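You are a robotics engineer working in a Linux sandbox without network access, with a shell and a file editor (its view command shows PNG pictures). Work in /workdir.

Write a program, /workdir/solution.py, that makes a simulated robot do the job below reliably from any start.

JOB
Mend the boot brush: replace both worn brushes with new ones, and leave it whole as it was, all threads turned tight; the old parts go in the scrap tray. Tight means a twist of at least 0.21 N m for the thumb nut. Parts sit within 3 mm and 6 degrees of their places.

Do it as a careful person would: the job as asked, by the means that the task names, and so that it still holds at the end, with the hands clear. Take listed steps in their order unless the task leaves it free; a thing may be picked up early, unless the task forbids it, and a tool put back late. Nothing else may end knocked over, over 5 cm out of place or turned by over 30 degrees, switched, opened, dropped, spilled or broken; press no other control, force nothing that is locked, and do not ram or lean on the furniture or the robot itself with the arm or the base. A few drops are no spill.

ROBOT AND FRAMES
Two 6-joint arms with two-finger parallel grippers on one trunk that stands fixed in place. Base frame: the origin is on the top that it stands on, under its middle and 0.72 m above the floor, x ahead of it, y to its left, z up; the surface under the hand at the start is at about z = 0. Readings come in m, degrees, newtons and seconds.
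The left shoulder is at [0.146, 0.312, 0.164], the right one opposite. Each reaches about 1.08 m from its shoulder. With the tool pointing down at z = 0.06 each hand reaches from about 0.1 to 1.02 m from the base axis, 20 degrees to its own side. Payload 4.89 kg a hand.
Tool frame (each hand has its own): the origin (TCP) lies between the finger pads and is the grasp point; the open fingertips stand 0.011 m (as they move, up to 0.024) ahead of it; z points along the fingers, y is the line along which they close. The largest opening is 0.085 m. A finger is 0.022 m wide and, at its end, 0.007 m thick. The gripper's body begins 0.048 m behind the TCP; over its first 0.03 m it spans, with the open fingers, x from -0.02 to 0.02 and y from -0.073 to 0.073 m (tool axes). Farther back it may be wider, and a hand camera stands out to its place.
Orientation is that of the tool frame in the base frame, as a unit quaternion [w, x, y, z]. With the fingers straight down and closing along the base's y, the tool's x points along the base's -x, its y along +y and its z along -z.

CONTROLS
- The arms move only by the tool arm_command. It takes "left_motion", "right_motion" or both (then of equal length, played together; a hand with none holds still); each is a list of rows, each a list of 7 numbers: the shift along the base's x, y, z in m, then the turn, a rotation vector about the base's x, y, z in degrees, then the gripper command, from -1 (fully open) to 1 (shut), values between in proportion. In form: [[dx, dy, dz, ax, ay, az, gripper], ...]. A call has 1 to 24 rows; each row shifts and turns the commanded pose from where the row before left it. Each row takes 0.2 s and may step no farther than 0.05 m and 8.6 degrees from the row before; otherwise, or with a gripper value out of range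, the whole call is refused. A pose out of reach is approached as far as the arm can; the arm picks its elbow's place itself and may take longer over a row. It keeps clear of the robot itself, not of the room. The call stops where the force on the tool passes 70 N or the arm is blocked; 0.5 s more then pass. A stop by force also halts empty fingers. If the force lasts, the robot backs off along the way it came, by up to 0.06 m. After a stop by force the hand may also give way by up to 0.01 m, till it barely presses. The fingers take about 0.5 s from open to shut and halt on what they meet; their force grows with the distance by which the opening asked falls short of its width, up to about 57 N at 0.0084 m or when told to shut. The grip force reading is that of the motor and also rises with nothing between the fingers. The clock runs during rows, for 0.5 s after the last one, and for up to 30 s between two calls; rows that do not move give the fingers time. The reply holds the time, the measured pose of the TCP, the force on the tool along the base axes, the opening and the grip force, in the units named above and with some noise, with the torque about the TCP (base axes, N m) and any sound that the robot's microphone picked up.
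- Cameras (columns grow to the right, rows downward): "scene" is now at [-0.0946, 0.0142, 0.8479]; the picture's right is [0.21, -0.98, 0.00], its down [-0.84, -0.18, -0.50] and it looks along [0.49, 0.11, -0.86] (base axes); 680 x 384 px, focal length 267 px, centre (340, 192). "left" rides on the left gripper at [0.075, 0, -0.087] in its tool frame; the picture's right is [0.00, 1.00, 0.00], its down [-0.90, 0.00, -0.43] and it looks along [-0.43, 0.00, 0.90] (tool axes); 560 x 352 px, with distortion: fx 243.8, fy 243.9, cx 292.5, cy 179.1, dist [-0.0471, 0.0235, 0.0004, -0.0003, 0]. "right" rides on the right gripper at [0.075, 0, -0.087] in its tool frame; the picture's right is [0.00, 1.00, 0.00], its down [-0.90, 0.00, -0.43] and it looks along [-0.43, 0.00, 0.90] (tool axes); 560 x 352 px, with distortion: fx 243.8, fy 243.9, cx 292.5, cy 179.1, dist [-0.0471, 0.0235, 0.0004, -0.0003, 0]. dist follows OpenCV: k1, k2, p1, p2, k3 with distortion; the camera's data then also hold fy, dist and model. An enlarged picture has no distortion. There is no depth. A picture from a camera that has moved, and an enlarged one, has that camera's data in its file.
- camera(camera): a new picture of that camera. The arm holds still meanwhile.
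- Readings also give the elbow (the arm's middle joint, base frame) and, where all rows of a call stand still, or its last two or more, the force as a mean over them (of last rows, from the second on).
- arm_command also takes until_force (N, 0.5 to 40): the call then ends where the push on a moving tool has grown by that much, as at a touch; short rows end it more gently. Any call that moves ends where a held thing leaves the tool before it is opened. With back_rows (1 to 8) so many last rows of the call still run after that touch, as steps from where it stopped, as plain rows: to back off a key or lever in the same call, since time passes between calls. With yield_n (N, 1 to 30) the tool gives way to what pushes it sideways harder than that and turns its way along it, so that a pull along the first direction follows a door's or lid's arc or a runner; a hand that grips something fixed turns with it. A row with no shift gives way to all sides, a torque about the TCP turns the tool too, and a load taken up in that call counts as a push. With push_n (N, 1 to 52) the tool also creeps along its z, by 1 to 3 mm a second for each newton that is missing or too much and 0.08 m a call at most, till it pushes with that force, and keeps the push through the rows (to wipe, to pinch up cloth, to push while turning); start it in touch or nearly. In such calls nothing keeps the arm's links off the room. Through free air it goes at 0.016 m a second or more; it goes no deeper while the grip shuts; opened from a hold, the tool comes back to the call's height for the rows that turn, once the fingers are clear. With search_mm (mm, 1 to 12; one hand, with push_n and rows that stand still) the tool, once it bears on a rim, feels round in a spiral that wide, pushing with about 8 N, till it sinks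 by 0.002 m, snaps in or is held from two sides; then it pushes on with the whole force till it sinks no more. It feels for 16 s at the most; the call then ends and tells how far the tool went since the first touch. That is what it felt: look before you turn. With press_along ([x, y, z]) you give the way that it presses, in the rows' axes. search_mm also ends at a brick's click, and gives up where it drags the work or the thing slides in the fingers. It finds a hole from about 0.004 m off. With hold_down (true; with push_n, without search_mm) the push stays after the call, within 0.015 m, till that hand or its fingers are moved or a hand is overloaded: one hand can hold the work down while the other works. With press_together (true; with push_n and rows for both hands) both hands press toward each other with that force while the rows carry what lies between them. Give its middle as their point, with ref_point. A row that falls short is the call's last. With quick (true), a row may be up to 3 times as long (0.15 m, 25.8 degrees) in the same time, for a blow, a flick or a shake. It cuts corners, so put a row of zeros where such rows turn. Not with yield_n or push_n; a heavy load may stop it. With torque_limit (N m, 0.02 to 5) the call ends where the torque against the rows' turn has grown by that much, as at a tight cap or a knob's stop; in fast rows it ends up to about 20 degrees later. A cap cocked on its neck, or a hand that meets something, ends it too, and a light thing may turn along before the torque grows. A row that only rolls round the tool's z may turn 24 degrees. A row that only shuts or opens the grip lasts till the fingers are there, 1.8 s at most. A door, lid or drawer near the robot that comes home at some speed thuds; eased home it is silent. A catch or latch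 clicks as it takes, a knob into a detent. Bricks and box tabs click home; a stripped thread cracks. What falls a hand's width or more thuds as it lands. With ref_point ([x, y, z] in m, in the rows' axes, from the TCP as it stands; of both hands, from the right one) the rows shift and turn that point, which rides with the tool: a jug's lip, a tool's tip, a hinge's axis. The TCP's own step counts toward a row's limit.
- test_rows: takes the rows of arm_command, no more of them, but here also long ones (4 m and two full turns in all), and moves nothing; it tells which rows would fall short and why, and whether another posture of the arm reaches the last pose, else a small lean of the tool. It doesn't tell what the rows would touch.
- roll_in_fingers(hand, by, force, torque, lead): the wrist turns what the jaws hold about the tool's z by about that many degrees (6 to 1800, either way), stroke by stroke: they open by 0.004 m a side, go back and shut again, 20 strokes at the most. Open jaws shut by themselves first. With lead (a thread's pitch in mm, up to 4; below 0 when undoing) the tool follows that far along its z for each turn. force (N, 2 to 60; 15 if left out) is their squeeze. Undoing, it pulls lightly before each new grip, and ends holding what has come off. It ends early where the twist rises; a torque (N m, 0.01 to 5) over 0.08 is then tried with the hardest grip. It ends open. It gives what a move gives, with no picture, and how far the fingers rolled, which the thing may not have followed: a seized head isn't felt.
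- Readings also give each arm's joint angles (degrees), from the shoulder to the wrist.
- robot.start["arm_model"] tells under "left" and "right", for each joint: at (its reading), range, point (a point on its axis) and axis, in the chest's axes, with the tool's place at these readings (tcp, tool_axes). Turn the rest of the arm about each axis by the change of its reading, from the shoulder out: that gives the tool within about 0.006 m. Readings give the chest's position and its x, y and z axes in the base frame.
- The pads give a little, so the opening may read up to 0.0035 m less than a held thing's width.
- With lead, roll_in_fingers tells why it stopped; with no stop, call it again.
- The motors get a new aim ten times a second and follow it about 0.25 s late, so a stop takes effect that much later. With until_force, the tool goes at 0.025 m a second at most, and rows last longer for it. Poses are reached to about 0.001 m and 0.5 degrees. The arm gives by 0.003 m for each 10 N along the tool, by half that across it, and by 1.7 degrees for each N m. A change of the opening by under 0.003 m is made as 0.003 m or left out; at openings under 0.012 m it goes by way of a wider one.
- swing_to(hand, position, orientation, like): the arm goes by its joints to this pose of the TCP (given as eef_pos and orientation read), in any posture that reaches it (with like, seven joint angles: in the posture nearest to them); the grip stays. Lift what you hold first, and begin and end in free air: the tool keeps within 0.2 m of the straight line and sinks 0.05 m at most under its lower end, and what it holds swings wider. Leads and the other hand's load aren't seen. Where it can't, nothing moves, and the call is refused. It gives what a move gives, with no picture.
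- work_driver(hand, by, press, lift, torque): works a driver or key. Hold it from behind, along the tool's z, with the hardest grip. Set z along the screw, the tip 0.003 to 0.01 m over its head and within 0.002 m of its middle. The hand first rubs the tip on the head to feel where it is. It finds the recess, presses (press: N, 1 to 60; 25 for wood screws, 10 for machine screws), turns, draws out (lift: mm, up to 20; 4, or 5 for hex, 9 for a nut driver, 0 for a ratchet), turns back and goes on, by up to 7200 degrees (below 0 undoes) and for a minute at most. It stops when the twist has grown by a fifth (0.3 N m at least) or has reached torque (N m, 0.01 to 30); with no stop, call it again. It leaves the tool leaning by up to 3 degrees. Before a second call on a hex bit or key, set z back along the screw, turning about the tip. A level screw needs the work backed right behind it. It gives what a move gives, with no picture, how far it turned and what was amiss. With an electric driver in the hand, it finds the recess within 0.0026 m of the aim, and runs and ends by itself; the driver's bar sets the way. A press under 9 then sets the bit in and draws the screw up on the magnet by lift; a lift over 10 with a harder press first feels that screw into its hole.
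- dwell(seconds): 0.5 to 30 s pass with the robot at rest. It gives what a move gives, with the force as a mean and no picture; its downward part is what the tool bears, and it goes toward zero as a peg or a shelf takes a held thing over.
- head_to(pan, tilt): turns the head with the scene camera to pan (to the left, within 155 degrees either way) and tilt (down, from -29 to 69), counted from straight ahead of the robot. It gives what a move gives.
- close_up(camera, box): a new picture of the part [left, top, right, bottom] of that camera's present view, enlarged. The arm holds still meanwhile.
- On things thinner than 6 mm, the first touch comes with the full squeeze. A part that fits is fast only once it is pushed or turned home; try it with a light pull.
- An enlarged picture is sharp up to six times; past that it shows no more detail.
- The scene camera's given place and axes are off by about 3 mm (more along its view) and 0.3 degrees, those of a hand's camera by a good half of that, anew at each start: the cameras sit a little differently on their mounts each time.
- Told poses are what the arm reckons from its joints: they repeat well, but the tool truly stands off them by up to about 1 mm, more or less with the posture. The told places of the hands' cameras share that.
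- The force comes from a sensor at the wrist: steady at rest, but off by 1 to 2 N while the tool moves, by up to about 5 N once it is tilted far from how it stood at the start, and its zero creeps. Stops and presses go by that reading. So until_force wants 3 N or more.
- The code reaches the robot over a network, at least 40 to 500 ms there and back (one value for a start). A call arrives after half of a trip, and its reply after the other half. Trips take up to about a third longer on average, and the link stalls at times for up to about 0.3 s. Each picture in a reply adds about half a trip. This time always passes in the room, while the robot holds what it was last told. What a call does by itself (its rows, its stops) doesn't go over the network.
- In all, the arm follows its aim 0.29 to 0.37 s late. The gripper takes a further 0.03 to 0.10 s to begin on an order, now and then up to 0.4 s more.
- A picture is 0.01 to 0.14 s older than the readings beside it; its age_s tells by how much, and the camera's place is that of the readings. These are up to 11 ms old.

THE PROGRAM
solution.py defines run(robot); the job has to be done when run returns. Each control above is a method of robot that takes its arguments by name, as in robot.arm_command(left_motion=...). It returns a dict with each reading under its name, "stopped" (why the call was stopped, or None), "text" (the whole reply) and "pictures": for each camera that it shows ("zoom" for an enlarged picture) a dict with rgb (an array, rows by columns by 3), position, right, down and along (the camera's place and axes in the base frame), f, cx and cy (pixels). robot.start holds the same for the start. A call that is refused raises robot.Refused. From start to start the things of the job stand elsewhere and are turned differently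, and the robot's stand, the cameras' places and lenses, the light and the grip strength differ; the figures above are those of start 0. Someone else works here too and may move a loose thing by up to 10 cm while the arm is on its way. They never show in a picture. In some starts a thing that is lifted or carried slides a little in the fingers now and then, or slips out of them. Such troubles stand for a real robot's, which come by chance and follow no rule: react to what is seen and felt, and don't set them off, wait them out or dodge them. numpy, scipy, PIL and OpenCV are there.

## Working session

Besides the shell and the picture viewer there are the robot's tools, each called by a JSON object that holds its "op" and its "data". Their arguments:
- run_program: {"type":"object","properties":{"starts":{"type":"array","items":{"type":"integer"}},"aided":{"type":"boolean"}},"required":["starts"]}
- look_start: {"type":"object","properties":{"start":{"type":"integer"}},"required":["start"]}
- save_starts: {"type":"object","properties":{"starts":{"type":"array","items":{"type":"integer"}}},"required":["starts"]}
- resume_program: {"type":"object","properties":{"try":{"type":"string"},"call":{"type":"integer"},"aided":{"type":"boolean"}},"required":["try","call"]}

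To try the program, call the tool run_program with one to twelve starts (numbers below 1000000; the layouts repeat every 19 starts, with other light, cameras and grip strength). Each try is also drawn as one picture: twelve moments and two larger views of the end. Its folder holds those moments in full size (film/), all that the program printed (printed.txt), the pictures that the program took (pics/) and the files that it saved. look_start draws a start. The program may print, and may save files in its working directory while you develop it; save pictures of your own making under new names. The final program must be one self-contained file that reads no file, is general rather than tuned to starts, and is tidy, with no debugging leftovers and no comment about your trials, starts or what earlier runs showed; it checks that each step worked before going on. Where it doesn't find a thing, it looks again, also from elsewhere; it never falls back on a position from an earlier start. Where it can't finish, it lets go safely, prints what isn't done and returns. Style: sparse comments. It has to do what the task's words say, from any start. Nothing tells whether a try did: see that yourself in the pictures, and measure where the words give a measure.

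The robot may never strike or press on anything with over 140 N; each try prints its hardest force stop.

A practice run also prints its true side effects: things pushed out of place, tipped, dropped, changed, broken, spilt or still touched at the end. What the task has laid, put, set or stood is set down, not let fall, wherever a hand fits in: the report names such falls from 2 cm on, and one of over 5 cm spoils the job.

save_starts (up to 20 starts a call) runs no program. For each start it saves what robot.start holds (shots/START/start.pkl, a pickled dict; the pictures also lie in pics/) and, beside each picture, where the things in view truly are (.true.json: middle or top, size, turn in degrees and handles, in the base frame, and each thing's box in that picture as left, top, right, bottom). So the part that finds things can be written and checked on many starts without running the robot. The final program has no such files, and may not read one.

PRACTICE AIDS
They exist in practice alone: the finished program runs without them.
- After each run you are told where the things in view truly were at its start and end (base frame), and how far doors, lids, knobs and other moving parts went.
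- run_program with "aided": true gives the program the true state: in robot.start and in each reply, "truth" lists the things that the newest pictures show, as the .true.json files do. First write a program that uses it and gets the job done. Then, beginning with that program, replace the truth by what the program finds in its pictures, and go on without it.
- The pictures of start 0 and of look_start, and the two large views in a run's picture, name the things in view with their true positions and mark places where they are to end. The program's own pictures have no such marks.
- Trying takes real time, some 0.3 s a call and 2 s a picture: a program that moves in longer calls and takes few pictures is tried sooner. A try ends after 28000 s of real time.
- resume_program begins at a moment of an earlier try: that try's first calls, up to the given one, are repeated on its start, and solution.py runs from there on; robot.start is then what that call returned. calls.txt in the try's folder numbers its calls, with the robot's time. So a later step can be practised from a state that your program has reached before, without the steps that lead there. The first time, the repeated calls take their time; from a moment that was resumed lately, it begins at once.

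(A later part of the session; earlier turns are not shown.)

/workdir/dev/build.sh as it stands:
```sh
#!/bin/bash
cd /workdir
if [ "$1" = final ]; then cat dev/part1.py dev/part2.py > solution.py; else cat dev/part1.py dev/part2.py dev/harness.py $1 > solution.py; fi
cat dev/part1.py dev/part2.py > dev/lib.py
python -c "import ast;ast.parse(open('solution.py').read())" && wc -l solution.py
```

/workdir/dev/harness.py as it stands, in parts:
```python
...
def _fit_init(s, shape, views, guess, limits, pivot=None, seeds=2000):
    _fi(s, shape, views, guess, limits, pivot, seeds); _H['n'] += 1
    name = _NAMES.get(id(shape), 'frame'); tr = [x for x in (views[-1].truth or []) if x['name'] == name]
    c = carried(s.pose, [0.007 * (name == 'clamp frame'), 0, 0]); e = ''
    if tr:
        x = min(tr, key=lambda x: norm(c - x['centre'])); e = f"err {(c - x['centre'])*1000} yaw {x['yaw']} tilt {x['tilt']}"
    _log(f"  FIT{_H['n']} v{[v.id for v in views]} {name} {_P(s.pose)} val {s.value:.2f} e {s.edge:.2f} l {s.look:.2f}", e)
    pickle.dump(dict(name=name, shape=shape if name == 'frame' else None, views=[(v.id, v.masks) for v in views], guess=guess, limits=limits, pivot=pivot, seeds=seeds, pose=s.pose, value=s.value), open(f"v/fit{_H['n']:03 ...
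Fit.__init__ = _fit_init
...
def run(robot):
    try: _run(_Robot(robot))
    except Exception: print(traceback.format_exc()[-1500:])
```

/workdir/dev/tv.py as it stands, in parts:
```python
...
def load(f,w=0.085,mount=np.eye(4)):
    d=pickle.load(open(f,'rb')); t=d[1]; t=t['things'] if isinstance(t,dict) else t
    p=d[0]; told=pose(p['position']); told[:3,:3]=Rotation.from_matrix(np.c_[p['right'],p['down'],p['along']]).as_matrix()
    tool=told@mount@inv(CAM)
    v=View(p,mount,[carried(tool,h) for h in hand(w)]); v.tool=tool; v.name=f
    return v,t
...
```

```bash
cd /workdir && sed -i "s/shape=shape if name == 'frame' else None/shape=vars(shape) if name == 'frame' else None/; s/except Exception: print(traceback.format_exc()\[-1500:\])/except Exception: _log(traceback.format_exc()); print('CRASH', traceback.format_exc()[-200:])/" dev/harness.py && dev/build.sh && cut -c1-220 runs/011_start0/log.txt
```

```text
1222 solution.py
[   0.0|    1|c1]   > 0  [449.8 561.  325.6][ 0.  -0.1  0. ]v j -38.8 F [-0.1, 0.1, 0.2] M [-0.02, -0.01, -0.01] w 0.0851 0.0 
[   0.0|    5|c2]   > 0  [449.9 560.8 325.7][ 0.  -0.1  0. ]v j -38.8 F [0.1, 0.0, -0.2] M [0.01, 0.02, -0.01] w 0.0851 0.1 
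[   0.0|    5|c2] find_parts
[   0.0|    5|c2]  survey
[   0.0|    5|c2]   overview 0
[   0.0|    5|c2]    travel [410.6 399.2 396.1][ 0. 15.  0.]v
[   0.0|    7|c3]       > 2  [449.6 560.9 396.4][ 0.  -0.1  0. ]v j -38.7 F [-0.3, 0.5, -0.5] M [-0.06, -0.05, 0.0] w 0.0851 0.0 
[   7.3|    8|c4]       > 5  [410.3 399.4 396.1][ 0.1 14.8 -0.1]v j -15.6 F [0.6, -0.3, -0.9] M [0.04, 0.1, -0.01] w 0.0851 0.0 
[   9.3|   10|c5]       > 1  [411.5 399.8 396.2][-0.1 15.2 -0.1]v j -15.7 F [0.5, -0.2, -0.2] M [0.03, 0.06, 0.0] w 0.0851 0.0 
[  10.5|   11|c6]    travel [ 410.6 -120.8  396.1][ 0. 15.  0.]v
[  10.5|   15|c7]       > 14  [ 410.2 -121.4  396. ][-0.  14.9 -0.1]v j 40.3 F [0.3, 0.3, -0.1] M [-0.06, 0.05, 0.01] w 0.0851 0.0 
[  15.2|   16|c8]       > 1  [ 411.2 -120.5  395.9][-0.1 14.9 -0.1]v j 40.2 F [0.4, 0.7, -0.6] M [-0.12, 0.09, 0.03] w 0.0851 0.0 
[  16.4|   17|c9]   find_layout .
[  16.4|   17|c9]      FIT1 v[1, 2] mat [372.4  95.9   9. ][0.  0.  0.1] val 0.90 e 0.66 l 0.49 
[  16.4|   18|c9]      FIT2 v[1, 2] frame [371.6 212.    9. ][0.  0.  0.2] val 0.88 e 0.55 l 0.65 
[  16.4|   18|c9]    !! PicklingError("Can't pickle <class '<run_path>.Shape'>: import of module '<run_path>' failed")
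```

{"op": "run_program", "data": {"starts": [0,5,13,16], "aided": true}}

```text
start 0: the program ran to its end; ended at 154 s after 66 calls; force stops 0; side effects: scrub nut is still touched; picture: runs/012_start0/film.png
truly, at the start (base frame, m): boot brush frame middle [0.37, 0.21, 0.063], turned -90.0 degrees; new brush middle [0.324, 0.549, 0.026], turned 46.0 degrees; new brush middle [0.37, 0.418, 0.026], turned -90.0 degrees; clamp frame middle [0.377, 0.21, 0.097], turned -90.0 degrees; thumb nut middle [0.312, 0.306, 0.111], turned -90.0 degrees; thumb nut middle [0.428, 0.306, 0.111], turned -90.0 degrees; thumb nut middle [0.312, 0.114, 0.111], turned -90.0 degrees; thumb nut middle [0.428, 0.114, 0.111], turned -90.0 degrees; worn brush middle [0.37, 0.292, 0.074], turned -90.0 degrees; worn brush middle [0.37, 0.128, 0.074], turned 90.0 degrees; scrub scrap top [0.37, -0.27, 0.013], turned -90.0 degrees; boot brush leaflet middle [0.652, 0.071, 0.133], turned -90.0 degrees; entrance door lever middle [0.767, -0.241, 0.36], turned to -0.0 degrees (shut 0.0, open 35.0); repair work board middle [0.37, 0.095, 0.005], turned -90.0 degrees
truly, at the end (base frame, m): boot brush frame middle [0.37, 0.21, 0.063], turned -90.0 degrees; new brush middle [0.324, 0.549, 0.026], turned 46.0 degrees; new brush middle [0.37, 0.418, 0.026], turned -90.0 degrees; clamp frame middle [0.377, 0.21, 0.097], turned -90.0 degrees; thumb nut middle [0.312, 0.306, 0.111], turned -90.0 degrees; thumb nut middle [0.428, 0.306, 0.111], turned -90.0 degrees; thumb nut middle [0.265, -0.129, 0.146], turned -2.0 degrees; thumb nut middle [0.428, 0.114, 0.111], turned -90.0 degrees; worn brush middle [0.37, 0.292, 0.074], turned -90.0 degrees; worn brush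 middle [0.37, 0.128, 0.074], turned 90.0 degrees; scrub scrap top [0.37, -0.27, 0.013], turned -90.0 degrees; scrap tray middle [0.37, -0.27, 0.022], turned -90.0 degrees; repair work board middle [0.37, 0.095, 0.005], turned -90.0 degrees; boot brush leaflet middle [0.652, 0.071, 0.133], turned -90.0 degrees; yellow avalanche beacon mode dial middle [0.588, -0.75, 0.156], turned to 0.0 degrees (shut 0.0, open 120.0); welcome tray middle [0.64, -0.335, 0.014], turned 0.0 degrees
truly, parts that move: entrance door lever turns from 0 (shut) to 35 (open) degrees: -0 at the start, -0 to -0 on the way, -0 at the end; yellow avalanche beacon mode dial turns from 0 (shut) to 120 (open) degrees: 0 at the start, 0 to 0 on the way, 0 at the end
Trying again: a move was cut short.
Trying again: a move was cut short.
Trying again: a move was cut short.
Giving up: a move was cut short. Not done: take off the thumb nuts, take off the clamp, scrap the worn brushes, fit the new brushes, put the clamp back, screw on the thumb nuts, tighten the thumb nuts.
The hand isn't clear: a move was cut short.

start 5: the program ran to its end; ended at 145 s after 65 calls; force stops 0; side effects: scrub nut is still touched; picture: runs/012_start5/film.png
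truly, at the start (base frame, m): boot brush frame middle [0.37, 0.21, 0.063], turned -90.0 degrees; new brush middle [0.298, 0.528, 0.026], turned -85.0 degrees; new brush middle [0.37, 0.418, 0.026], turned -90.0 degrees; clamp frame middle [0.377, 0.21, 0.097], turned -90.0 degrees; thumb nut middle [0.312, 0.306, 0.111], turned -90.0 degrees; thumb nut middle [0.428, 0.306, 0.111], turned -90.0 degrees; thumb nut middle [0.312, 0.114, 0.111], turned -90.0 degrees; thumb nut middle [0.428, 0.114, 0.111], turned -90.0 degrees; worn brush middle [0.37, 0.292, 0.074], turned -90.0 degrees; worn brush middle [0.37, 0.128, 0.074], turned 90.0 degrees; scrub scrap top [0.37, -0.27, 0.013], turned -90.0 degrees; boot brush leaflet middle [0.653, 0.106, 0.133], turned -91.0 degrees; repair work board middle [0.37, 0.095, 0.005], turned -90.0 degrees; scrap tray middle [0.37, -0.27, 0.022], turned -90.0 degrees
truly, at the end (base frame, m): boot brush frame middle [0.37, 0.21, 0.063], turned -90.0 degrees; new brush middle [0.298, 0.528, 0.026], turned -85.0 degrees; new brush middle [0.37, 0.418, 0.026], turned -90.0 degrees; clamp frame middle [0.377, 0.21, 0.097], turned -90.0 degrees; thumb nut middle [0.312, 0.306, 0.111], turned -90.0 degrees; thumb nut middle [0.428, 0.306, 0.111], turned -90.0 degrees; thumb nut middle [0.267, -0.107, 0.147], turned 0.0 degrees; thumb nut middle [0.428, 0.114, 0.111], turned -90.0 degrees; worn brush middle [0.37, 0.292, 0.074], turned -90.0 degrees; worn brush middle [0.37, 0.128, 0.074], turned 90.0 degrees; scrub scrap top [0.37, -0.27, 0.013], turned -90.0 degrees; scrap tray middle [0.37, -0.27, 0.022], turned -90.0 degrees; repair work board middle [0.37, 0.095, 0.005], turned -90.0 degrees; boot brush leaflet middle [0.653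, 0.106, 0.133], turned -91.0 degrees; yellow avalanche beacon mode dial middle [0.588, -0.75, 0.156], turned to 0.0 degrees (shut 0.0, open 120.0)
truly, parts that move: yellow avalanche beacon mode dial turns from 0 (shut) to 120 (open) degrees: 0 at the start, 0 to 0 on the way, 0 at the end
Trying again: a move was cut short.
Trying again: a move was cut short.
Trying again: a move was cut short.
Giving up: a move was cut short. Not done: take off the thumb nuts, take off the clamp, scrap the worn brushes, fit the new brushes, put the clamp back, screw on the thumb nuts, tighten the thumb nuts.
The hand isn't clear: a move was cut short.

start 13: the program ran to its end; ended at 148 s after 83 calls; force stops 0; side effects: none; picture: runs/012_start13/film.png
truly, at the start (base frame, m): boot brush frame middle [0.37, 0.21, 0.063], turned -90.0 degrees; new brush middle [0.407, 0.574, 0.025], turned 150.0 degrees; new brush middle [0.399, 0.408, 0.026], turned -85.0 degrees; clamp frame middle [0.377, 0.21, 0.097], turned -90.0 degrees; thumb nut middle [0.312, 0.306, 0.111], turned -90.0 degrees; thumb nut middle [0.428, 0.306, 0.111], turned -90.0 degrees; thumb nut middle [0.312, 0.114, 0.111], turned -90.0 degrees; thumb nut middle [0.428, 0.114, 0.111], turned -90.0 degrees; worn brush middle [0.37, 0.292, 0.074], turned -90.0 degrees; worn brush middle [0.37, 0.128, 0.074], turned 90.0 degrees; scrub scrap top [0.37, -0.27, 0.013], turned -90.0 degrees; boot brush leaflet middle [0.65, 0.095, 0.133], turned -90.0 degrees; repair work board middle [0.37, 0.095, 0.005], turned -90.0 degrees; entrance door lever middle [0.767, -0.241, 0.36], turned to -0.0 degrees (shut 0.0, open 35.0); scrap tray middle [0.37, -0.27, 0.022], turned -90.0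 degrees; hall light switch middle [0.837, 0.73, 0.43], turned to 16.0 degrees (shut 0.0, open 16.0)
truly, at the end (base frame, m): boot brush frame middle [0.37, 0.21, 0.063], turned -90.0 degrees; new brush middle [0.407, 0.574, 0.025], turned 150.0 degrees; new brush middle [0.4, 0.408, 0.026], turned -85.0 degrees; clamp frame middle [0.377, 0.21, 0.097], turned -90.0 degrees; thumb nut middle [0.312, 0.306, 0.111], turned -90.0 degrees; thumb nut middle [0.428, 0.306, 0.111], turned -90.0 degrees; thumb nut middle [0.261, -0.138, 0.017], turned -35.0 degrees; thumb nut middle [0.428, 0.114, 0.111], turned -90.0 degrees; worn brush middle [0.37, 0.292, 0.074], turned -90.0 degrees; worn brush middle [0.37, 0.128, 0.074], turned 90.0 degrees; scrub scrap top [0.37, -0.27, 0.013], turned -90.0 degrees; scrap tray middle [0.37, -0.27, 0.022], turned -90.0 degrees; repair work board middle [0.37, 0.095, 0.005], turned -90.0 degrees; welcome tray middle [0.64, -0.335, 0.014], turned 0.0 degrees; yellow avalanche beacon mode dial middle [0.588, -0.75, 0.156], turned to 0.0 degrees (shut 0.0, open 120.0)
truly, parts that move: entrance door lever turns from 0 (shut) to 35 (open) degrees: -0 at the start, -0 to -0 on the way, -0 at the end; hall light switch turns from 0 (shut) to 16 (open) degrees: 16 at the start, 16 to 16 on the way, 16 at the end; yellow avalanche beacon mode dial turns from 0 (shut) to 120 (open) degrees: 0 at the start, 0 to 0 on the way, 0 at the end
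Trying again: a move was cut short.
Trying again: a move was cut short.
Trying again: a move was cut short.
Giving up: a move was cut short. Not done: take off the thumb nuts, take off the clamp, scrap the worn brushes, fit the new brushes, put the clamp back, screw on the thumb nuts, tighten the thumb nuts.
The hand isn't clear: a move was cut short.

start 16: the program ran to its end; ended at 135 s after 66 calls; force stops 0; side effects: scrub nut is still touched; picture: runs/012_start16/film.png
truly, at the start (base frame, m): boot brush frame middle [0.37, 0.21, 0.063], turned -90.0 degrees; new brush middle [0.327, 0.577, 0.025], turned -130.0 degrees; new brush middle [0.481, 0.413, 0.026], turned -70.0 degrees; clamp frame middle [0.377, 0.21, 0.097], turned -90.0 degrees; thumb nut middle [0.312, 0.306, 0.111], turned -90.0 degrees; thumb nut middle [0.428, 0.306, 0.111], turned -90.0 degrees; thumb nut middle [0.312, 0.114, 0.111], turned -90.0 degrees; thumb nut middle [0.428, 0.114, 0.111], turned -90.0 degrees; worn brush middle [0.37, 0.292, 0.074], turned -90.0 degrees; worn brush middle [0.37, 0.128, 0.074], turned 90.0 degrees; scrub scrap top [0.37, -0.27, 0.013], turned -90.0 degrees; boot brush leaflet middle [0.65, 0.095, 0.133], turned -90.0 degrees; entrance door lever middle [0.767, -0.241, 0.36], turned to -0.0 degrees (shut 0.0, open 35.0); repair work board middle [0.37, 0.095, 0.005], turned -90.0 degrees; scrap tray middle [0.37, -0.27, 0.022], turned -90.0 degrees; welcome tray middle [0.64, -0.335, 0.014], turned 0.0 degrees
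truly, at the end (base frame, m): boot brush frame middle [0.369, 0.21, 0.063], turned -90.0 degrees; new brush middle [0.327, 0.577, 0.025], turned -130.0 degrees; new brush middle [0.481, 0.413, 0.026], turned -70.0 degrees; clamp frame middle [0.376, 0.21, 0.097], turned -90.0 degrees; thumb nut middle [0.312, 0.306, 0.111], turned -90.0 degrees; thumb nut middle [0.428, 0.306, 0.111], turned -90.0 degrees; thumb nut middle [0.263, -0.114, 0.146], turned -1.0 degrees; thumb nut middle [0.427, 0.114, 0.111], turned -90.0 degrees; worn brush middle [0.37, 0.292, 0.074], turned -90.0 degrees; worn brush middle [0.369, 0.128, 0.074], turned 90.0 degrees; scrub scrap top [0.37, -0.27, 0.013], turned -90.0 degrees; scrap tray middle [0.37, -0.27, 0.022], turned -90.0 degrees; repair work board middle [0.37, 0.095, 0.005], turned -90.0 degrees; boot brush leaflet middle [0.65, 0.095, 0.133], turned -90.0 degrees; yellow avalanche beacon mode dial middle [0.588, -0.75, 0.156], turned to 0.0 degrees (shut 0.0, open 120.0)
truly, parts that move: entrance door lever turns from 0 (shut) to 35 (open) degrees: -0 at the start, -0 to -0 on the way, -0 at the end; yellow avalanche beacon mode dial turns from 0 (shut) to 120 (open) degrees: 0 at the start, 0 to 0 on the way, 0 at the end
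Trying again: a move was cut short.
Trying again: a move was cut short.
Trying again: a move was cut short.
Giving up: a move was cut short. Not done: take off the thumb nuts, take off the clamp, scrap the worn brushes, fit the new brushes, put the clamp back, screw on the thumb nuts, tighten the thumb nuts.
The hand isn't clear: a move was cut short.
```

```bash
cd /workdir && cut -c1-330 runs/012_start0/log.txt | sed -n '10,200p' | sed 's/ F \[/ F[/; s/, /,/g' | cut -c1-260; grep -B8 -m1 '!!' runs/012_start13/log.txt | cut -c1-400
```

```text
[  10.5|    9|c6]    travel [ 410.6 -120.8  396.1][ 0. 15.  0.]v
[  10.5|   10|c7]       > 1  [410.1 399.7 396.4][-0.3 14.8  0.2]v j -15.6 F[0.7,0.1,-0.5] M [-0.01,0.1,0.0] w 0.0851 0.0 
[  12.4|   14|c8]       > 14  [ 411.6 -120.8  396.9][ 0.3 15.1  0.1]v j 40.3 F[0.1,0.0,-1.0] M [-0.03,0.05,0.0] w 0.0851 0.1 
[  17.1|   15|c9]       > 1  [ 410.4 -120.9  396.1][ 0.3 15.1  0.1]v j 40.3 F[0.6,0.6,-0.5] M [-0.1,0.09,0.02] w 0.0851 0.1 
[  18.3|   16|c10]   find_layout .
[  18.3|   17|c10]      FIT1 v[1,2] mat [372.5  95.7   9. ][ 0.  0. -0.] val 0.91 e 0.66 l 0.48 
[  18.3|   17|c10]      FIT2 v[1,2] frame [371.8 211.9   9. ][0.  0.  0.2] val 0.86 e 0.53 l 0.65 
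[  18.3|   18|c10]      FIT3 v[1,2] tray [ 373.9 -265.5    9. ][0.  0.  0.5] val 0.93 e 0.57 l 0.72 
[  18.3|   18|c10]   find_new_brushes .
[  18.3|   19|c10]      FIT4 v[1,2] new brush [372.  419.7  27.8][  -1.3   -0.  -179.9] val 1.18 e 0.76 l 0.85 err [2.  1.7 1.8] yaw -90.0 tilt 0
[  18.3|   20|c10]      FIT5 v[1,2] new brush [327.1 549.9  26.4][ -1.   -0.6 -43.6] val 1.01 e 0.63 l 0.75 err [-42.9 131.9   0.4] yaw -90.0 tilt 0
[  18.3|   20|c10]  calibrate
[  18.3|   20|c10]   travel [374.5  80.3 161. ][  0.   -0.  -30.4]v
[  18.3|   24|c11]      > 6  [374.9  80.3 396.3][ -0.4  -0.1 -30.4]v j -0.3 F[0.3,0.4,-0.1] M [-0.06,0.04,0.01] w 0.0851 0.0 
[  24.8|   26|c12]      > 6  [374.9  80.2 161.2][  0.1   0.4 -30.5]v j 0.0 F[0.1,-0.1,1.2] M [0.01,0.0,-0.01] w 0.0851 0.1 
[  27.0|   27|c13]     FIT6 v[3] thumb nut [314.1 114.8 111.3][ 0.   0.  -0.1] val 1.24 e 0.77 l 0.95 err [2.1 0.8 0.3] yaw -90.0 tilt 0
[  27.0|   27|c13]   travel [380.4 169.6 161. ][  0.   -0.  -30.4]v
[  27.0|   29|c14]      > 3  [380.6 169.  160.8][ -0.1   0.1 -30.4]v j -11.7 F[0.5,0.5,-0.2] M [-0.08,0.08,-0.01] w 0.0851 0.1 
[  30.2|   30|c15]      > 1  [380.6 169.  160.8][ -0.1   0.1 -30.4]v j -11.7 F[0.3,0.7,-0.2] M [-0.1,0.05,0.0] w 0.0851 0.0 
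[  31.4|   31|c16]     FIT7 v[4] thumb nut [314.  115.  111.4][ 0.   0.  -0.2] val 1.21 e 0.83 l 0.76 err [2.  1.  0.4] yaw -90.0 tilt 0
[  31.4|   31|c16]   travel [299.5  31.5 161. ][  0.   -0.  -30.4]v
[  31.4|   33|c17]      > 4  [299.3  31.1 161. ][  0.3  -0.2 -30.4]v j 11.1 F[-0.2,0.6,0.0] M [-0.11,-0.03,-0.01] w 0.0851 0.0 
[  34.0|   34|c18]      > 1  [299.4  31.2 160.9][ -0.1  -0.3 -30.4]v j 10.9 F[-0.1,0.9,-0.1] M [-0.14,0.0,-0.02] w 0.0851 0.1 
[  35.3|   35|c19]     FIT8 v[5] thumb nut [314.  114.5 111.3][0.  0.  0.1] val 1.14 e 0.72 l 0.84 err [2.  0.5 0.3] yaw -90.0 tilt 0
[  35.3|   35|c19]   travel [314.1 115.7 161. ][  0.   -0.  -30.4]v
[  35.3|   37|c20]      > 3  [314.  115.9 160.7][ -0.1  -0.  -30.4]v j -0.2 F[0.1,0.0,0.7] M [0.01,-0.01,-0.03] w 0.0851 0.0 
[  37.8|   37|c21]      > 1  [314.  115.6 160.8][  0.1   0.  -30.4]v j 0.0 F[0.2,-0.1,0.8] M [0.01,0.02,-0.03] w 0.0851 0.0 
[  39.0|   38|c22]     FIT9 v[6] thumb nut [313.6 114.9 111.8][ 0.  0. -0.] val 1.16 e 0.73 l 0.85 err [1.6 0.9 0.8] yaw -90.0 tilt 0
[  39.0|   38|c22]   travel [314.1 115.7 161. ][ 0.  -0.  99.6]v
[  39.0|   42|c23]      > 17  [314.1 115.7 160.3][ 0.3 -0.  99.4]v j 129.6 F[0.1,0.7,-0.2] M [-0.09,0.03,-0.01] w 0.0851 0.0 
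[  44.3|   43|c24]      > 1  [314.2 115.7 161.3][-0.3  0.  99.8]v j 130.2 F[-0.1,0.5,0.1] M [-0.08,-0.02,-0.03] w 0.0851 0.2 
[  45.4|   44|c25]     FIT10 v[7] thumb nut [309.7 116.5 111.4][ 0.  0. -0.] val 1.15 e 0.75 l 0.80 err [-2.3  2.5  0.4] yaw -90.0 tilt 0
[  45.4|   44|c25]   travel [269.5 169.7 161. ][  0.   -0.  129.6]v
[  45.4|   46|c26]      > 4  [269.5 169.1 161.7][ -0.2   0.1 129.6]v j 155.6 F[0.4,0.4,0.1] M [-0.05,0.07,-0.01] w 0.0851 0.0 
[  48.0|   46|c27]      > 1  [269.6 169.8 160.3][ -0.1  -0.  129.6]v j 155.4 F[0.4,0.5,-0.1] M [-0.05,0.07,0.02] w 0.0851 0.1 
[  49.2|   47|c28]     FIT11 v[8] thumb nut [308.9 115.7 111.1][ 0.  0. -0.] val 1.28 e 0.81 l 0.95 err [-3.1  1.7  0.1] yaw -90.0 tilt 0
[  49.2|   47|c28]   travel [314.1 115.7 161. ][   0.     0.  -160.4]v
[  49.2|   49|c29]      > 1  [269.5 169.9 161.6][ -0.3   0.  129.6]v j 155.4 F[0.2,-0.2,0.4] M [0.04,0.03,0.01] w 0.0851 0.1 
[  51.2|   52|c30]      > 24  [297.9 133.9 160.9][  0.5   0.  -58.8]v j -29.3 F[0.1,0.7,-0.2] M [-0.08,0.03,-0.01] w 0.0851 0.1 
[  57.0|   55|c31]      > 13  [313.9 114.5 161.2][   0.3    0.2 -160.5]v j -130.0 F[0.0,0.7,0.0] M [-0.11,-0.01,0.0] w 0.0851 0.0 
[  60.6|   56|c32]      > 1  [313.8 115.5 161.2][   0.3    0.2 -160.4]v j -130.0 F[0.1,0.4,-0.1] M [-0.06,0.01,0.0] w 0.0851 0.1 
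[  61.7|   57|c33]     FIT12 v[9] thumb nut [309.8 112.7 111.4][0.  0.  0.1] val 0.99 e 0.86 l 0.26 err [-2.2 -1.3  0.4] yaw -90.0 tilt 0
[  61.7|   57|c33] take_off thumb nut#5
[  61.7|   57|c33]  unscrew thumb nut#5
[  61.7|   57|c33]   approach thumb nut#5
[  61.7|   58|c34]      > 1  [313.7 115.4 161.2][   0.3    0.2 -160.4]v j -130.0 F[0.4,0.5,-0.3] M [-0.07,0.06,0.0] w 0.0435 0.0 
[  64.0|   58|c34]    travel [314.1 115.7 175. ][  0.   -0.  165.2]v
[  64.0|   59|c35]       > 1  [313.6 115.3 175.2][   0.3    0.2 -160.4]v j -130.0 F[0.2,0.7,-0.2] M [-0.08,0.05,-0.05] w 0.0435 0.2 
[  65.2|   61|c36]       > 5  [314.2 115.6 174.6][ -0.    0.1 165.2]v j -164.4 F[-0.3,0.6,-0.3] M [-0.11,-0.04,-0.03] w 0.0435 0.1 
[  67.2|   62|c37]       > 1  [314.2 115.6 174.7][ -0.    0.1 165.3]v j -164.3 F[0.1,0.5,0.0] M [-0.07,0.03,-0.03] w 0.0435 0.0 
[  68.4|   62|c37]    observe thumb nut#5
[  68.4|   63|c38]       FIT13 v[10] thumb nut [311.6 114.8 111.3][0.2 0.1 0. ] val 1.10 e 0.78 l 0.64 err [-0.4  0.8  0.3] yaw -90.0 tilt 0
[  68.4|   63|c38]   close_on thumb nut#5 [311.7 114.7 130.3][ -0.2  -0.1 165. ]v
[  68.4|   64|c39]      > 1  [312.3 115.  165.8][ -0.2  -0.6 165.3]v j -164.1 F[0.3,0.3,-0.1] M [-0.04,0.06,-0.01] w 0.0435 0.1 
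[  70.7|   66|c40]      > 9 {'until_force': 8} [312.5 114.9 130.8][ -0.1  -0.1 164.9]v j -164.5 F[-0.1,0.3,0.8] M [-0.05,-0.01,-0.02] w 0.0435 0.1 
[  73.4|   70|c41]      > 1  [312.1 114.1 131.1][  0.1   0.  164.5]v j -164.8 F[0.4,-3.4,2.7] M [0.24,-0.02,-0.13] w 0.0288 56.0 
[  75.4|   82|c42]     > 17 {'torque_limit': 1.5} [312.2 113.9 132.2][ -0.1   0.1 137.9]v j 168.7 F[1.0,-3.5,-1.0] M [0.0,-0.01,-0.03] w 0.0288 55.9 
[  79.8|   87|c43]     > 17  [311.7 114.8 131.6][ -0.2  -0.  167.4]v j -161.7 F[-0.2,0.6,0.0] M [-0.08,-0.02,-0.02] w 0.0406 0.0 
[  84.3|   98|c44]     > 17 {'torque_limit': 1.5} [312.3 114.  132.9][  0.   -0.1 137.4]v j 168.2 F[-0.5,-3.2,-1.5] M [-0.12,-0.13,-0.05] w 0.0285 16.0 
[  88.9|  102|c45]     > 17  [311.8 114.8 133. ][ -0.1  -0.1 167. ]v j -162.2 F[-0.4,0.5,-0.2] M [-0.11,-0.06,-0.02] w 0.0413 0.2 
[  93.5|  114|c46]     > 17 {'torque_limit': 1.5} [311.8 114.5 134.5][  0.1   0.  137.7]v j 168.4 F[-1.2,0.9,2.9] M [-0.08,-0.03,-0.06] w 0.0285 16.0 
[  98.4|  119|c47]     > 17  [312.3 114.3 133.7][ -0.1  -0.2 167.3]v j -162.0 F[0.2,0.0,-0.2] M [-0.02,0.02,-0.01] w 0.04 0.0 
[ 103.0|  130|c48]     > 17 {'torque_limit': 1.5} [311.7 114.6 135.4][  0.3  -0.2 137.7]v j 168.2 F[-0.6,-0.4,0.4] M [0.01,0.07,-0.04] w 0.0285 16.6 
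[ 107.7|  133|c49]     > 17  [312.  114.5 135.2][  0.2  -0.4 167.5]v j -162.0 F[-0.1,0.6,0.0] M [-0.07,0.0,0.0] w 0.04 0.1 
[ 112.3|  144|c50]     > 17 {'torque_limit': 1.5} [311.9 114.4 136.7][  0.1  -0.1 137.5]v j 168.3 F[0.0,-0.1,-0.3] M [-0.01,0.05,-0.05] w 0.0285 16.9 
[ 117.0|  149|c51]     > 17  [311.9 114.  136.5][ -0.1  -0.2 167.7]v j -161.5 F[0.2,0.4,0.3] M [-0.04,0.03,0.01] w 0.04 0.2 
[ 121.5|  161|c52]     > 17 {'torque_limit': 1.5} [311.9 114.4 137.7][  0.4  -0.2 137.3]v j 167.7 F[-1.4,0.4,3.2] M [-0.06,0.03,-0.05] w 0.0285 16.4 
[ 126.3|  165|c53]     > 1  [311.9 114.4 137.8][  0.6  -0.3 137.3]v j 167.7 F[-0.8,0.4,2.9] M [-0.09,0.1,0.03] w 0.0285 55.0 
[ 127.7|  168|c54]     > 3  [311.9 114.4 137.8][  0.6  -0.3 136.9]v j 167.3 F[1.5,-0.2,-6.3] M [-0.08,0.11,0.03] w 0.0285 53.5 
[ 129.3|  171|c55]     > 3  [311.9 114.4 137.8][  0.6  -0.3 136.9]v j 167.3 F[-0.5,0.6,2.7] M [-0.02,0.09,0.03] w 0.0285 53.7 
[ 130.8|  175|c56]     > 17  [311.8 114.5 137.3][  0.3  -0.5 167. ]v j -162.6 F[0.6,0.2,0.4] M [-0.02,0.1,-0.01] w 0.0403 0.0 
[ 135.4|  187|c57]     > 17 {'torque_limit': 1.5} [312.3 114.3 138.8][  0.5  -0.4 138.1]v j 168.4 F[-0.1,1.0,-0.2] M [-0.13,0.02,-0.01] w 0.0285 17.2 
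[ 140.0|  191|c58]     > 1  [312.3 114.3 138.8][  0.4  -0.5 137.9]v j 168.4 F[0.4,0.7,0.1] M [-0.1,0.04,-0.02] w 0.0285 55.0 
[ 142.0|  194|c59]     > 3  [312.3 114.6 141.2][  0.4  -0.5 137.9]v j 168.4 F[-0.2,0.7,-1.0] M [-0.1,-0.02,-0.04] w 0.0285 54.8 
[ 143.5|  194|c59]   lift thumb nut#5
[ 143.5|  198|c60]      > 4 {'until_force': 15} [312.3 114.3 156.5][  0.4  -0.5 137.9]v j 168.4 F[0.1,0.4,-0.6] M [-0.06,0.02,-0.02] w 0.0285 54.5 
[ 145.3|  198|c60]  fetch thumb nut#5
[ 145.3|  198|c60]  set_aside
[ 145.3|  198|c60]   free_spot
[ 145.3|  198|c60]   set_down [ 262.5 -139.3   17. ][  0.   0. 120.]
[ 145.3|  198|c60]    bring [ 262.5 -139.3   17. ][  0.   0. 120.] 0.03
[ 145.3|  198|c60]     travel [ 262.9 -139.8   85.9][  0.5  -0.3 105.1]v
[ 145.3|  199|c61]        > 1  [312.3 114.5 166.7][  0.4  -0.5 137.9]v j 168.4 F[-0.1,0.1,-1.1] M [-0.03,-0.01,-0.02] w 0.0285 54.6 
[ 146.7|  202|c62]        > 7  [ 265.1 -129.2  166. ][  0.5  -0.2 106.1]v j 162.2 F[0.1,0.4,-0.4] M [-0.06,0.05,0.01] w 0.0285 54.6 ['left hand out of reach,approached as far as the arm can: row 7 (row 7: the arm would meet the other arm; short by 0.011 m and 
[ 149.0|  202|c62]      !! Trouble('a move was cut short')
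[ 149.0|  202|c62] let_go
[ 149.0|  202|c62]  set_aside
[ 149.0|  202|c62]   free_spot
[ 149.0|  203|c62]   set_down [ 262.5 -139.3   17. ][  0.   0. 120.]
[ 149.0|  203|c62]    bring [ 262.5 -139.3   17. ][  0.   0. 120.] 0.03
[ 149.0|  203|c62]     travel [ 262.9 -139.8   85.9][  0.5  -0.3 105.1]v
[ 149.0|  204|c63]        > 1  [ 265.  -128.9  166.2][  0.5  -0.2 106.1]v j 162.3 F[0.2,0.8,-0.4] M [-0.11,0.07,0.01] w 0.0285 54.5 ['left hand out of reach,approached as far as the arm can: row 1 (row 1: the arm would meet the other arm; short by 0.011 m and 
[ 150.4|  204|c63]      !! Trouble('a move was cut short')
[ 150.4|  204|c63] let_go
[ 150.4|  204|c63]  set_aside
[ 150.4|  204|c63]   free_spot
[ 150.4|  204|c63]   set_down [ 262.5 -139.3   17. ][  0.   0. 120.]
[ 150.4|  204|c63]    bring [ 262.5 -139.3   17. ][  0.   0. 120.] 0.03
[ 150.4|  204|c63]     travel [ 262.9 -139.8   85.9][  0.5  -0.3 105.1]v
[ 150.4|  206|c64]        > 1  [ 265.  -128.9  166.2][  0.5  -0.2 106.1]v j 162.3 F[0.1,0.8,-0.5] M [-0.11,0.05,0.01] w 0.0285 54.3 ['left hand out of reach,approached as far as the arm can: row 1 (row 1: the arm would meet the other arm; short by 0.011 m and 
[ 151.6|  206|c64]      !! Trouble('a move was cut short')
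[ 151.6|  206|c64] let_go
[ 151.6|  206|c64]  set_aside
[ 151.6|  206|c64]   free_spot
[ 151.6|  206|c64]   set_down [ 262.5 -139.3   17. ][  0.   0. 120.]
[ 151.6|  206|c64]    bring [ 262.5 -139.3   17. ][  0.   0. 120.] 0.03
[ 151.6|  206|c64]     travel [ 262.9 -139.8   85.9][  0.5  -0.3 105.1]v
[ 151.6|  207|c65]        > 1  [ 265.  -128.9  166.2][  0.5  -0.2 106.1]v j 162.3 F[0.1,0.9,-0.3] M [-0.12,0.05,0.01] w 0.0285 53.9 ['left hand out of reach,approached as far as the arm can: row 1 (row 1: the arm would meet the other arm; short by 0.011 m and 
[ 152.9|  207|c65]      !! Trouble('a move was cut short')
[ 152.9|  207|c65] let_go
[ 152.9|  207|c65]  set_aside
[ 152.9|  207|c65]   free_spot
[ 152.9|  208|c65]   set_down [ 262.5 -139.3   17. ][  0.   0. 120.]
[ 152.9|  208|c65]    bring [ 262.5 -139.3   17. ][  0.   0. 120.] 0.03
[ 152.9|  208|c65]     travel [ 262.9 -139.8   85.9][  0.5  -0.3 105.1]v
[ 152.9|  209|c66]        > 1  [ 265.  -128.9  166.2][  0.5  -0.2 106.1]v j 162.3 F[0.1,0.5,-0.5] M [-0.07,0.05,0.02] w 0.0285 55.0 ['left hand out of reach,approached as far as the arm can: row 1 (row 1: the arm would meet the other arm; short by 0.011 m and 
[ 154.2|  209|c66]      !! Trouble('a move was cut short')
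[ 141.8|  205|c76]    observe thumb nut#5
[ 141.8|  206|c77]       FIT18 v[15] thumb nut [ 262.5 -137.9   17. ][-0.2  0.2 85.1] val 1.16 e 0.83 l 0.66 err [1.5 0.1 0. ] yaw -35.0 tilt 0
[ 141.8|  206|c77] take_off thumb nut#6
[ 141.8|  206|c77]  unscrew thumb nut#6
[ 141.8|  206|c77]   approach thumb nut#6
[ 141.8|  207|c78]      > 1  [ 260.9 -137.3   80.5][  0.4   1.  109.6]v j 166.4 F [0.1, 0.0, -0.3] M [-0.01, 0.01, 0.0] w 0.0429 0.0 
[ 143.5|  207|c78]    travel [428.7 114.7 175. ][   0.    -0.  -164.6]v
[ 143.5|  209|c79]       > 3  [ 260.8 -137.4  154.7][  0.6   0.8 109.6]v j 166.3 F [-0.1, 0.3, -0.4] M [-0.04, -0.01, 0.01] w 0.0429 0.1 ['left hand out of reach, approached as far as the arm can: row 3 (row 3: the arm would meet the other arm; short by 0.021 m and 0.0 degrees)']
[ 144.8|  209|c79]     !! Trouble('a move was cut short')
```

```bash
cd /workdir && python - <<'E'
import pickle,numpy as np,cv2
ims=[]
for s in range(19):
    d=pickle.load(open(f'shots/{s}/start.pkl','rb')); print(s,d['left_eef_pos'],d['right_eef_pos'],d['right_joint angles'][:2],d['right_elbow'],d['head pan, tilt'])
E
```

```text
0 [0.4498, 0.561, 0.3256] [0.5614, 0.015, 0.3122] [29.3, 21.8] [0.1941, -0.3371, 0.559] [12.3, 59.7]
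1 [0.396, 0.4431, 0.3686] [0.3857, 0.0425, 0.3592] [41.2, 7.8] [0.099, -0.3772, 0.5849] [15.0, 61.1]
2 [0.4216, 0.5174, 0.3715] [0.3867, 0.0359, 0.3535] [40.5, 7.1] [0.0948, -0.3812, 0.5859] [11.6, 60.7]
3 [0.4698, 0.5778, 0.2775] [0.4735, 0.038, 0.2739] [35.4, 15.6] [0.149, -0.3481, 0.573] [10.6, 58.0]
4 [0.4988, 0.5522, 0.2997] [0.3856, 0.0475, 0.3644] [41.5, 8.4] [0.102, -0.373, 0.5842] [14.3, 60.5]
5 [0.4632, 0.46, 0.3175] [0.4754, 0.0032, 0.3309] [32.5, 11.6] [0.1279, -0.3681, 0.5798] [15.4, 60.8]
6 [0.4832, 0.4649, 0.2993] [0.5608, 0.0151, 0.3035] [29.3, 21.9] [0.194, -0.3358, 0.558] [20.4, 68.8]
7 [0.4352, 0.426, 0.3037] [0.5607, -0.0076, 0.3168] [27.6, 19.7] [0.1841, -0.3478, 0.5641] [12.5, 59.5]
8 [0.5087, 0.5923, 0.2825] [0.4741, -0.0141, 0.3483] [31.0, 9.8] [0.1181, -0.3769, 0.5828] [10.5, 60.1]
9 [0.4043, 0.4877, 0.3617] [0.3857, 0.0448, 0.3391] [41.3, 8.0] [0.0999, -0.3759, 0.5851] [12.1, 59.0]
10 [0.5352, 0.5164, 0.2815] [0.5611, -0.0173, 0.3291] [26.7, 18.7] [0.179, -0.3522, 0.567] [1.6, 55.8]
11 [0.5415, 0.5807, 0.3497] [0.3854, 0.0428, 0.3807] [41.2, 8.1] [0.1, -0.375, 0.5851] [21.6, 63.0]
12 [0.5716, 0.561, 0.3428] [0.4742, -0.0025, 0.3429] [32.1, 10.9] [0.124, -0.3709, 0.5809] [14.5, 60.9]
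13 [0.4587, 0.531, 0.3721] [0.4723, 0.0479, 0.2739] [36.2, 16.5] [0.153, -0.343, 0.572] [5.7, 59.9]
14 [0.4935, 0.6143, 0.2972] [0.3868, 0.0401, 0.3283] [40.9, 7.5] [0.0982, -0.3781, 0.5851] [14.9, 60.2]
15 [0.5031, 0.5091, 0.3472] [0.3843, 0.0582, 0.3358] [42.4, 9.4] [0.107, -0.368, 0.5832] [5.2, 59.7]
16 [0.407, 0.5373, 0.3074] [0.5608, -0.0111, 0.3159] [27.3, 19.3] [0.1821, -0.3491, 0.565] [15.7, 59.5]
17 [0.4749, 0.4641, 0.3153] [0.4752, -0.0035, 0.2991] [31.9, 11.1] [0.1261, -0.371, 0.5811] [14.5, 60.7]
18 [0.4659, 0.6066, 0.3751] [0.4745, -0.0097, 0.2778] [31.5, 11.0] [0.1249, -0.372, 0.5809] [17.7, 60.6]
```

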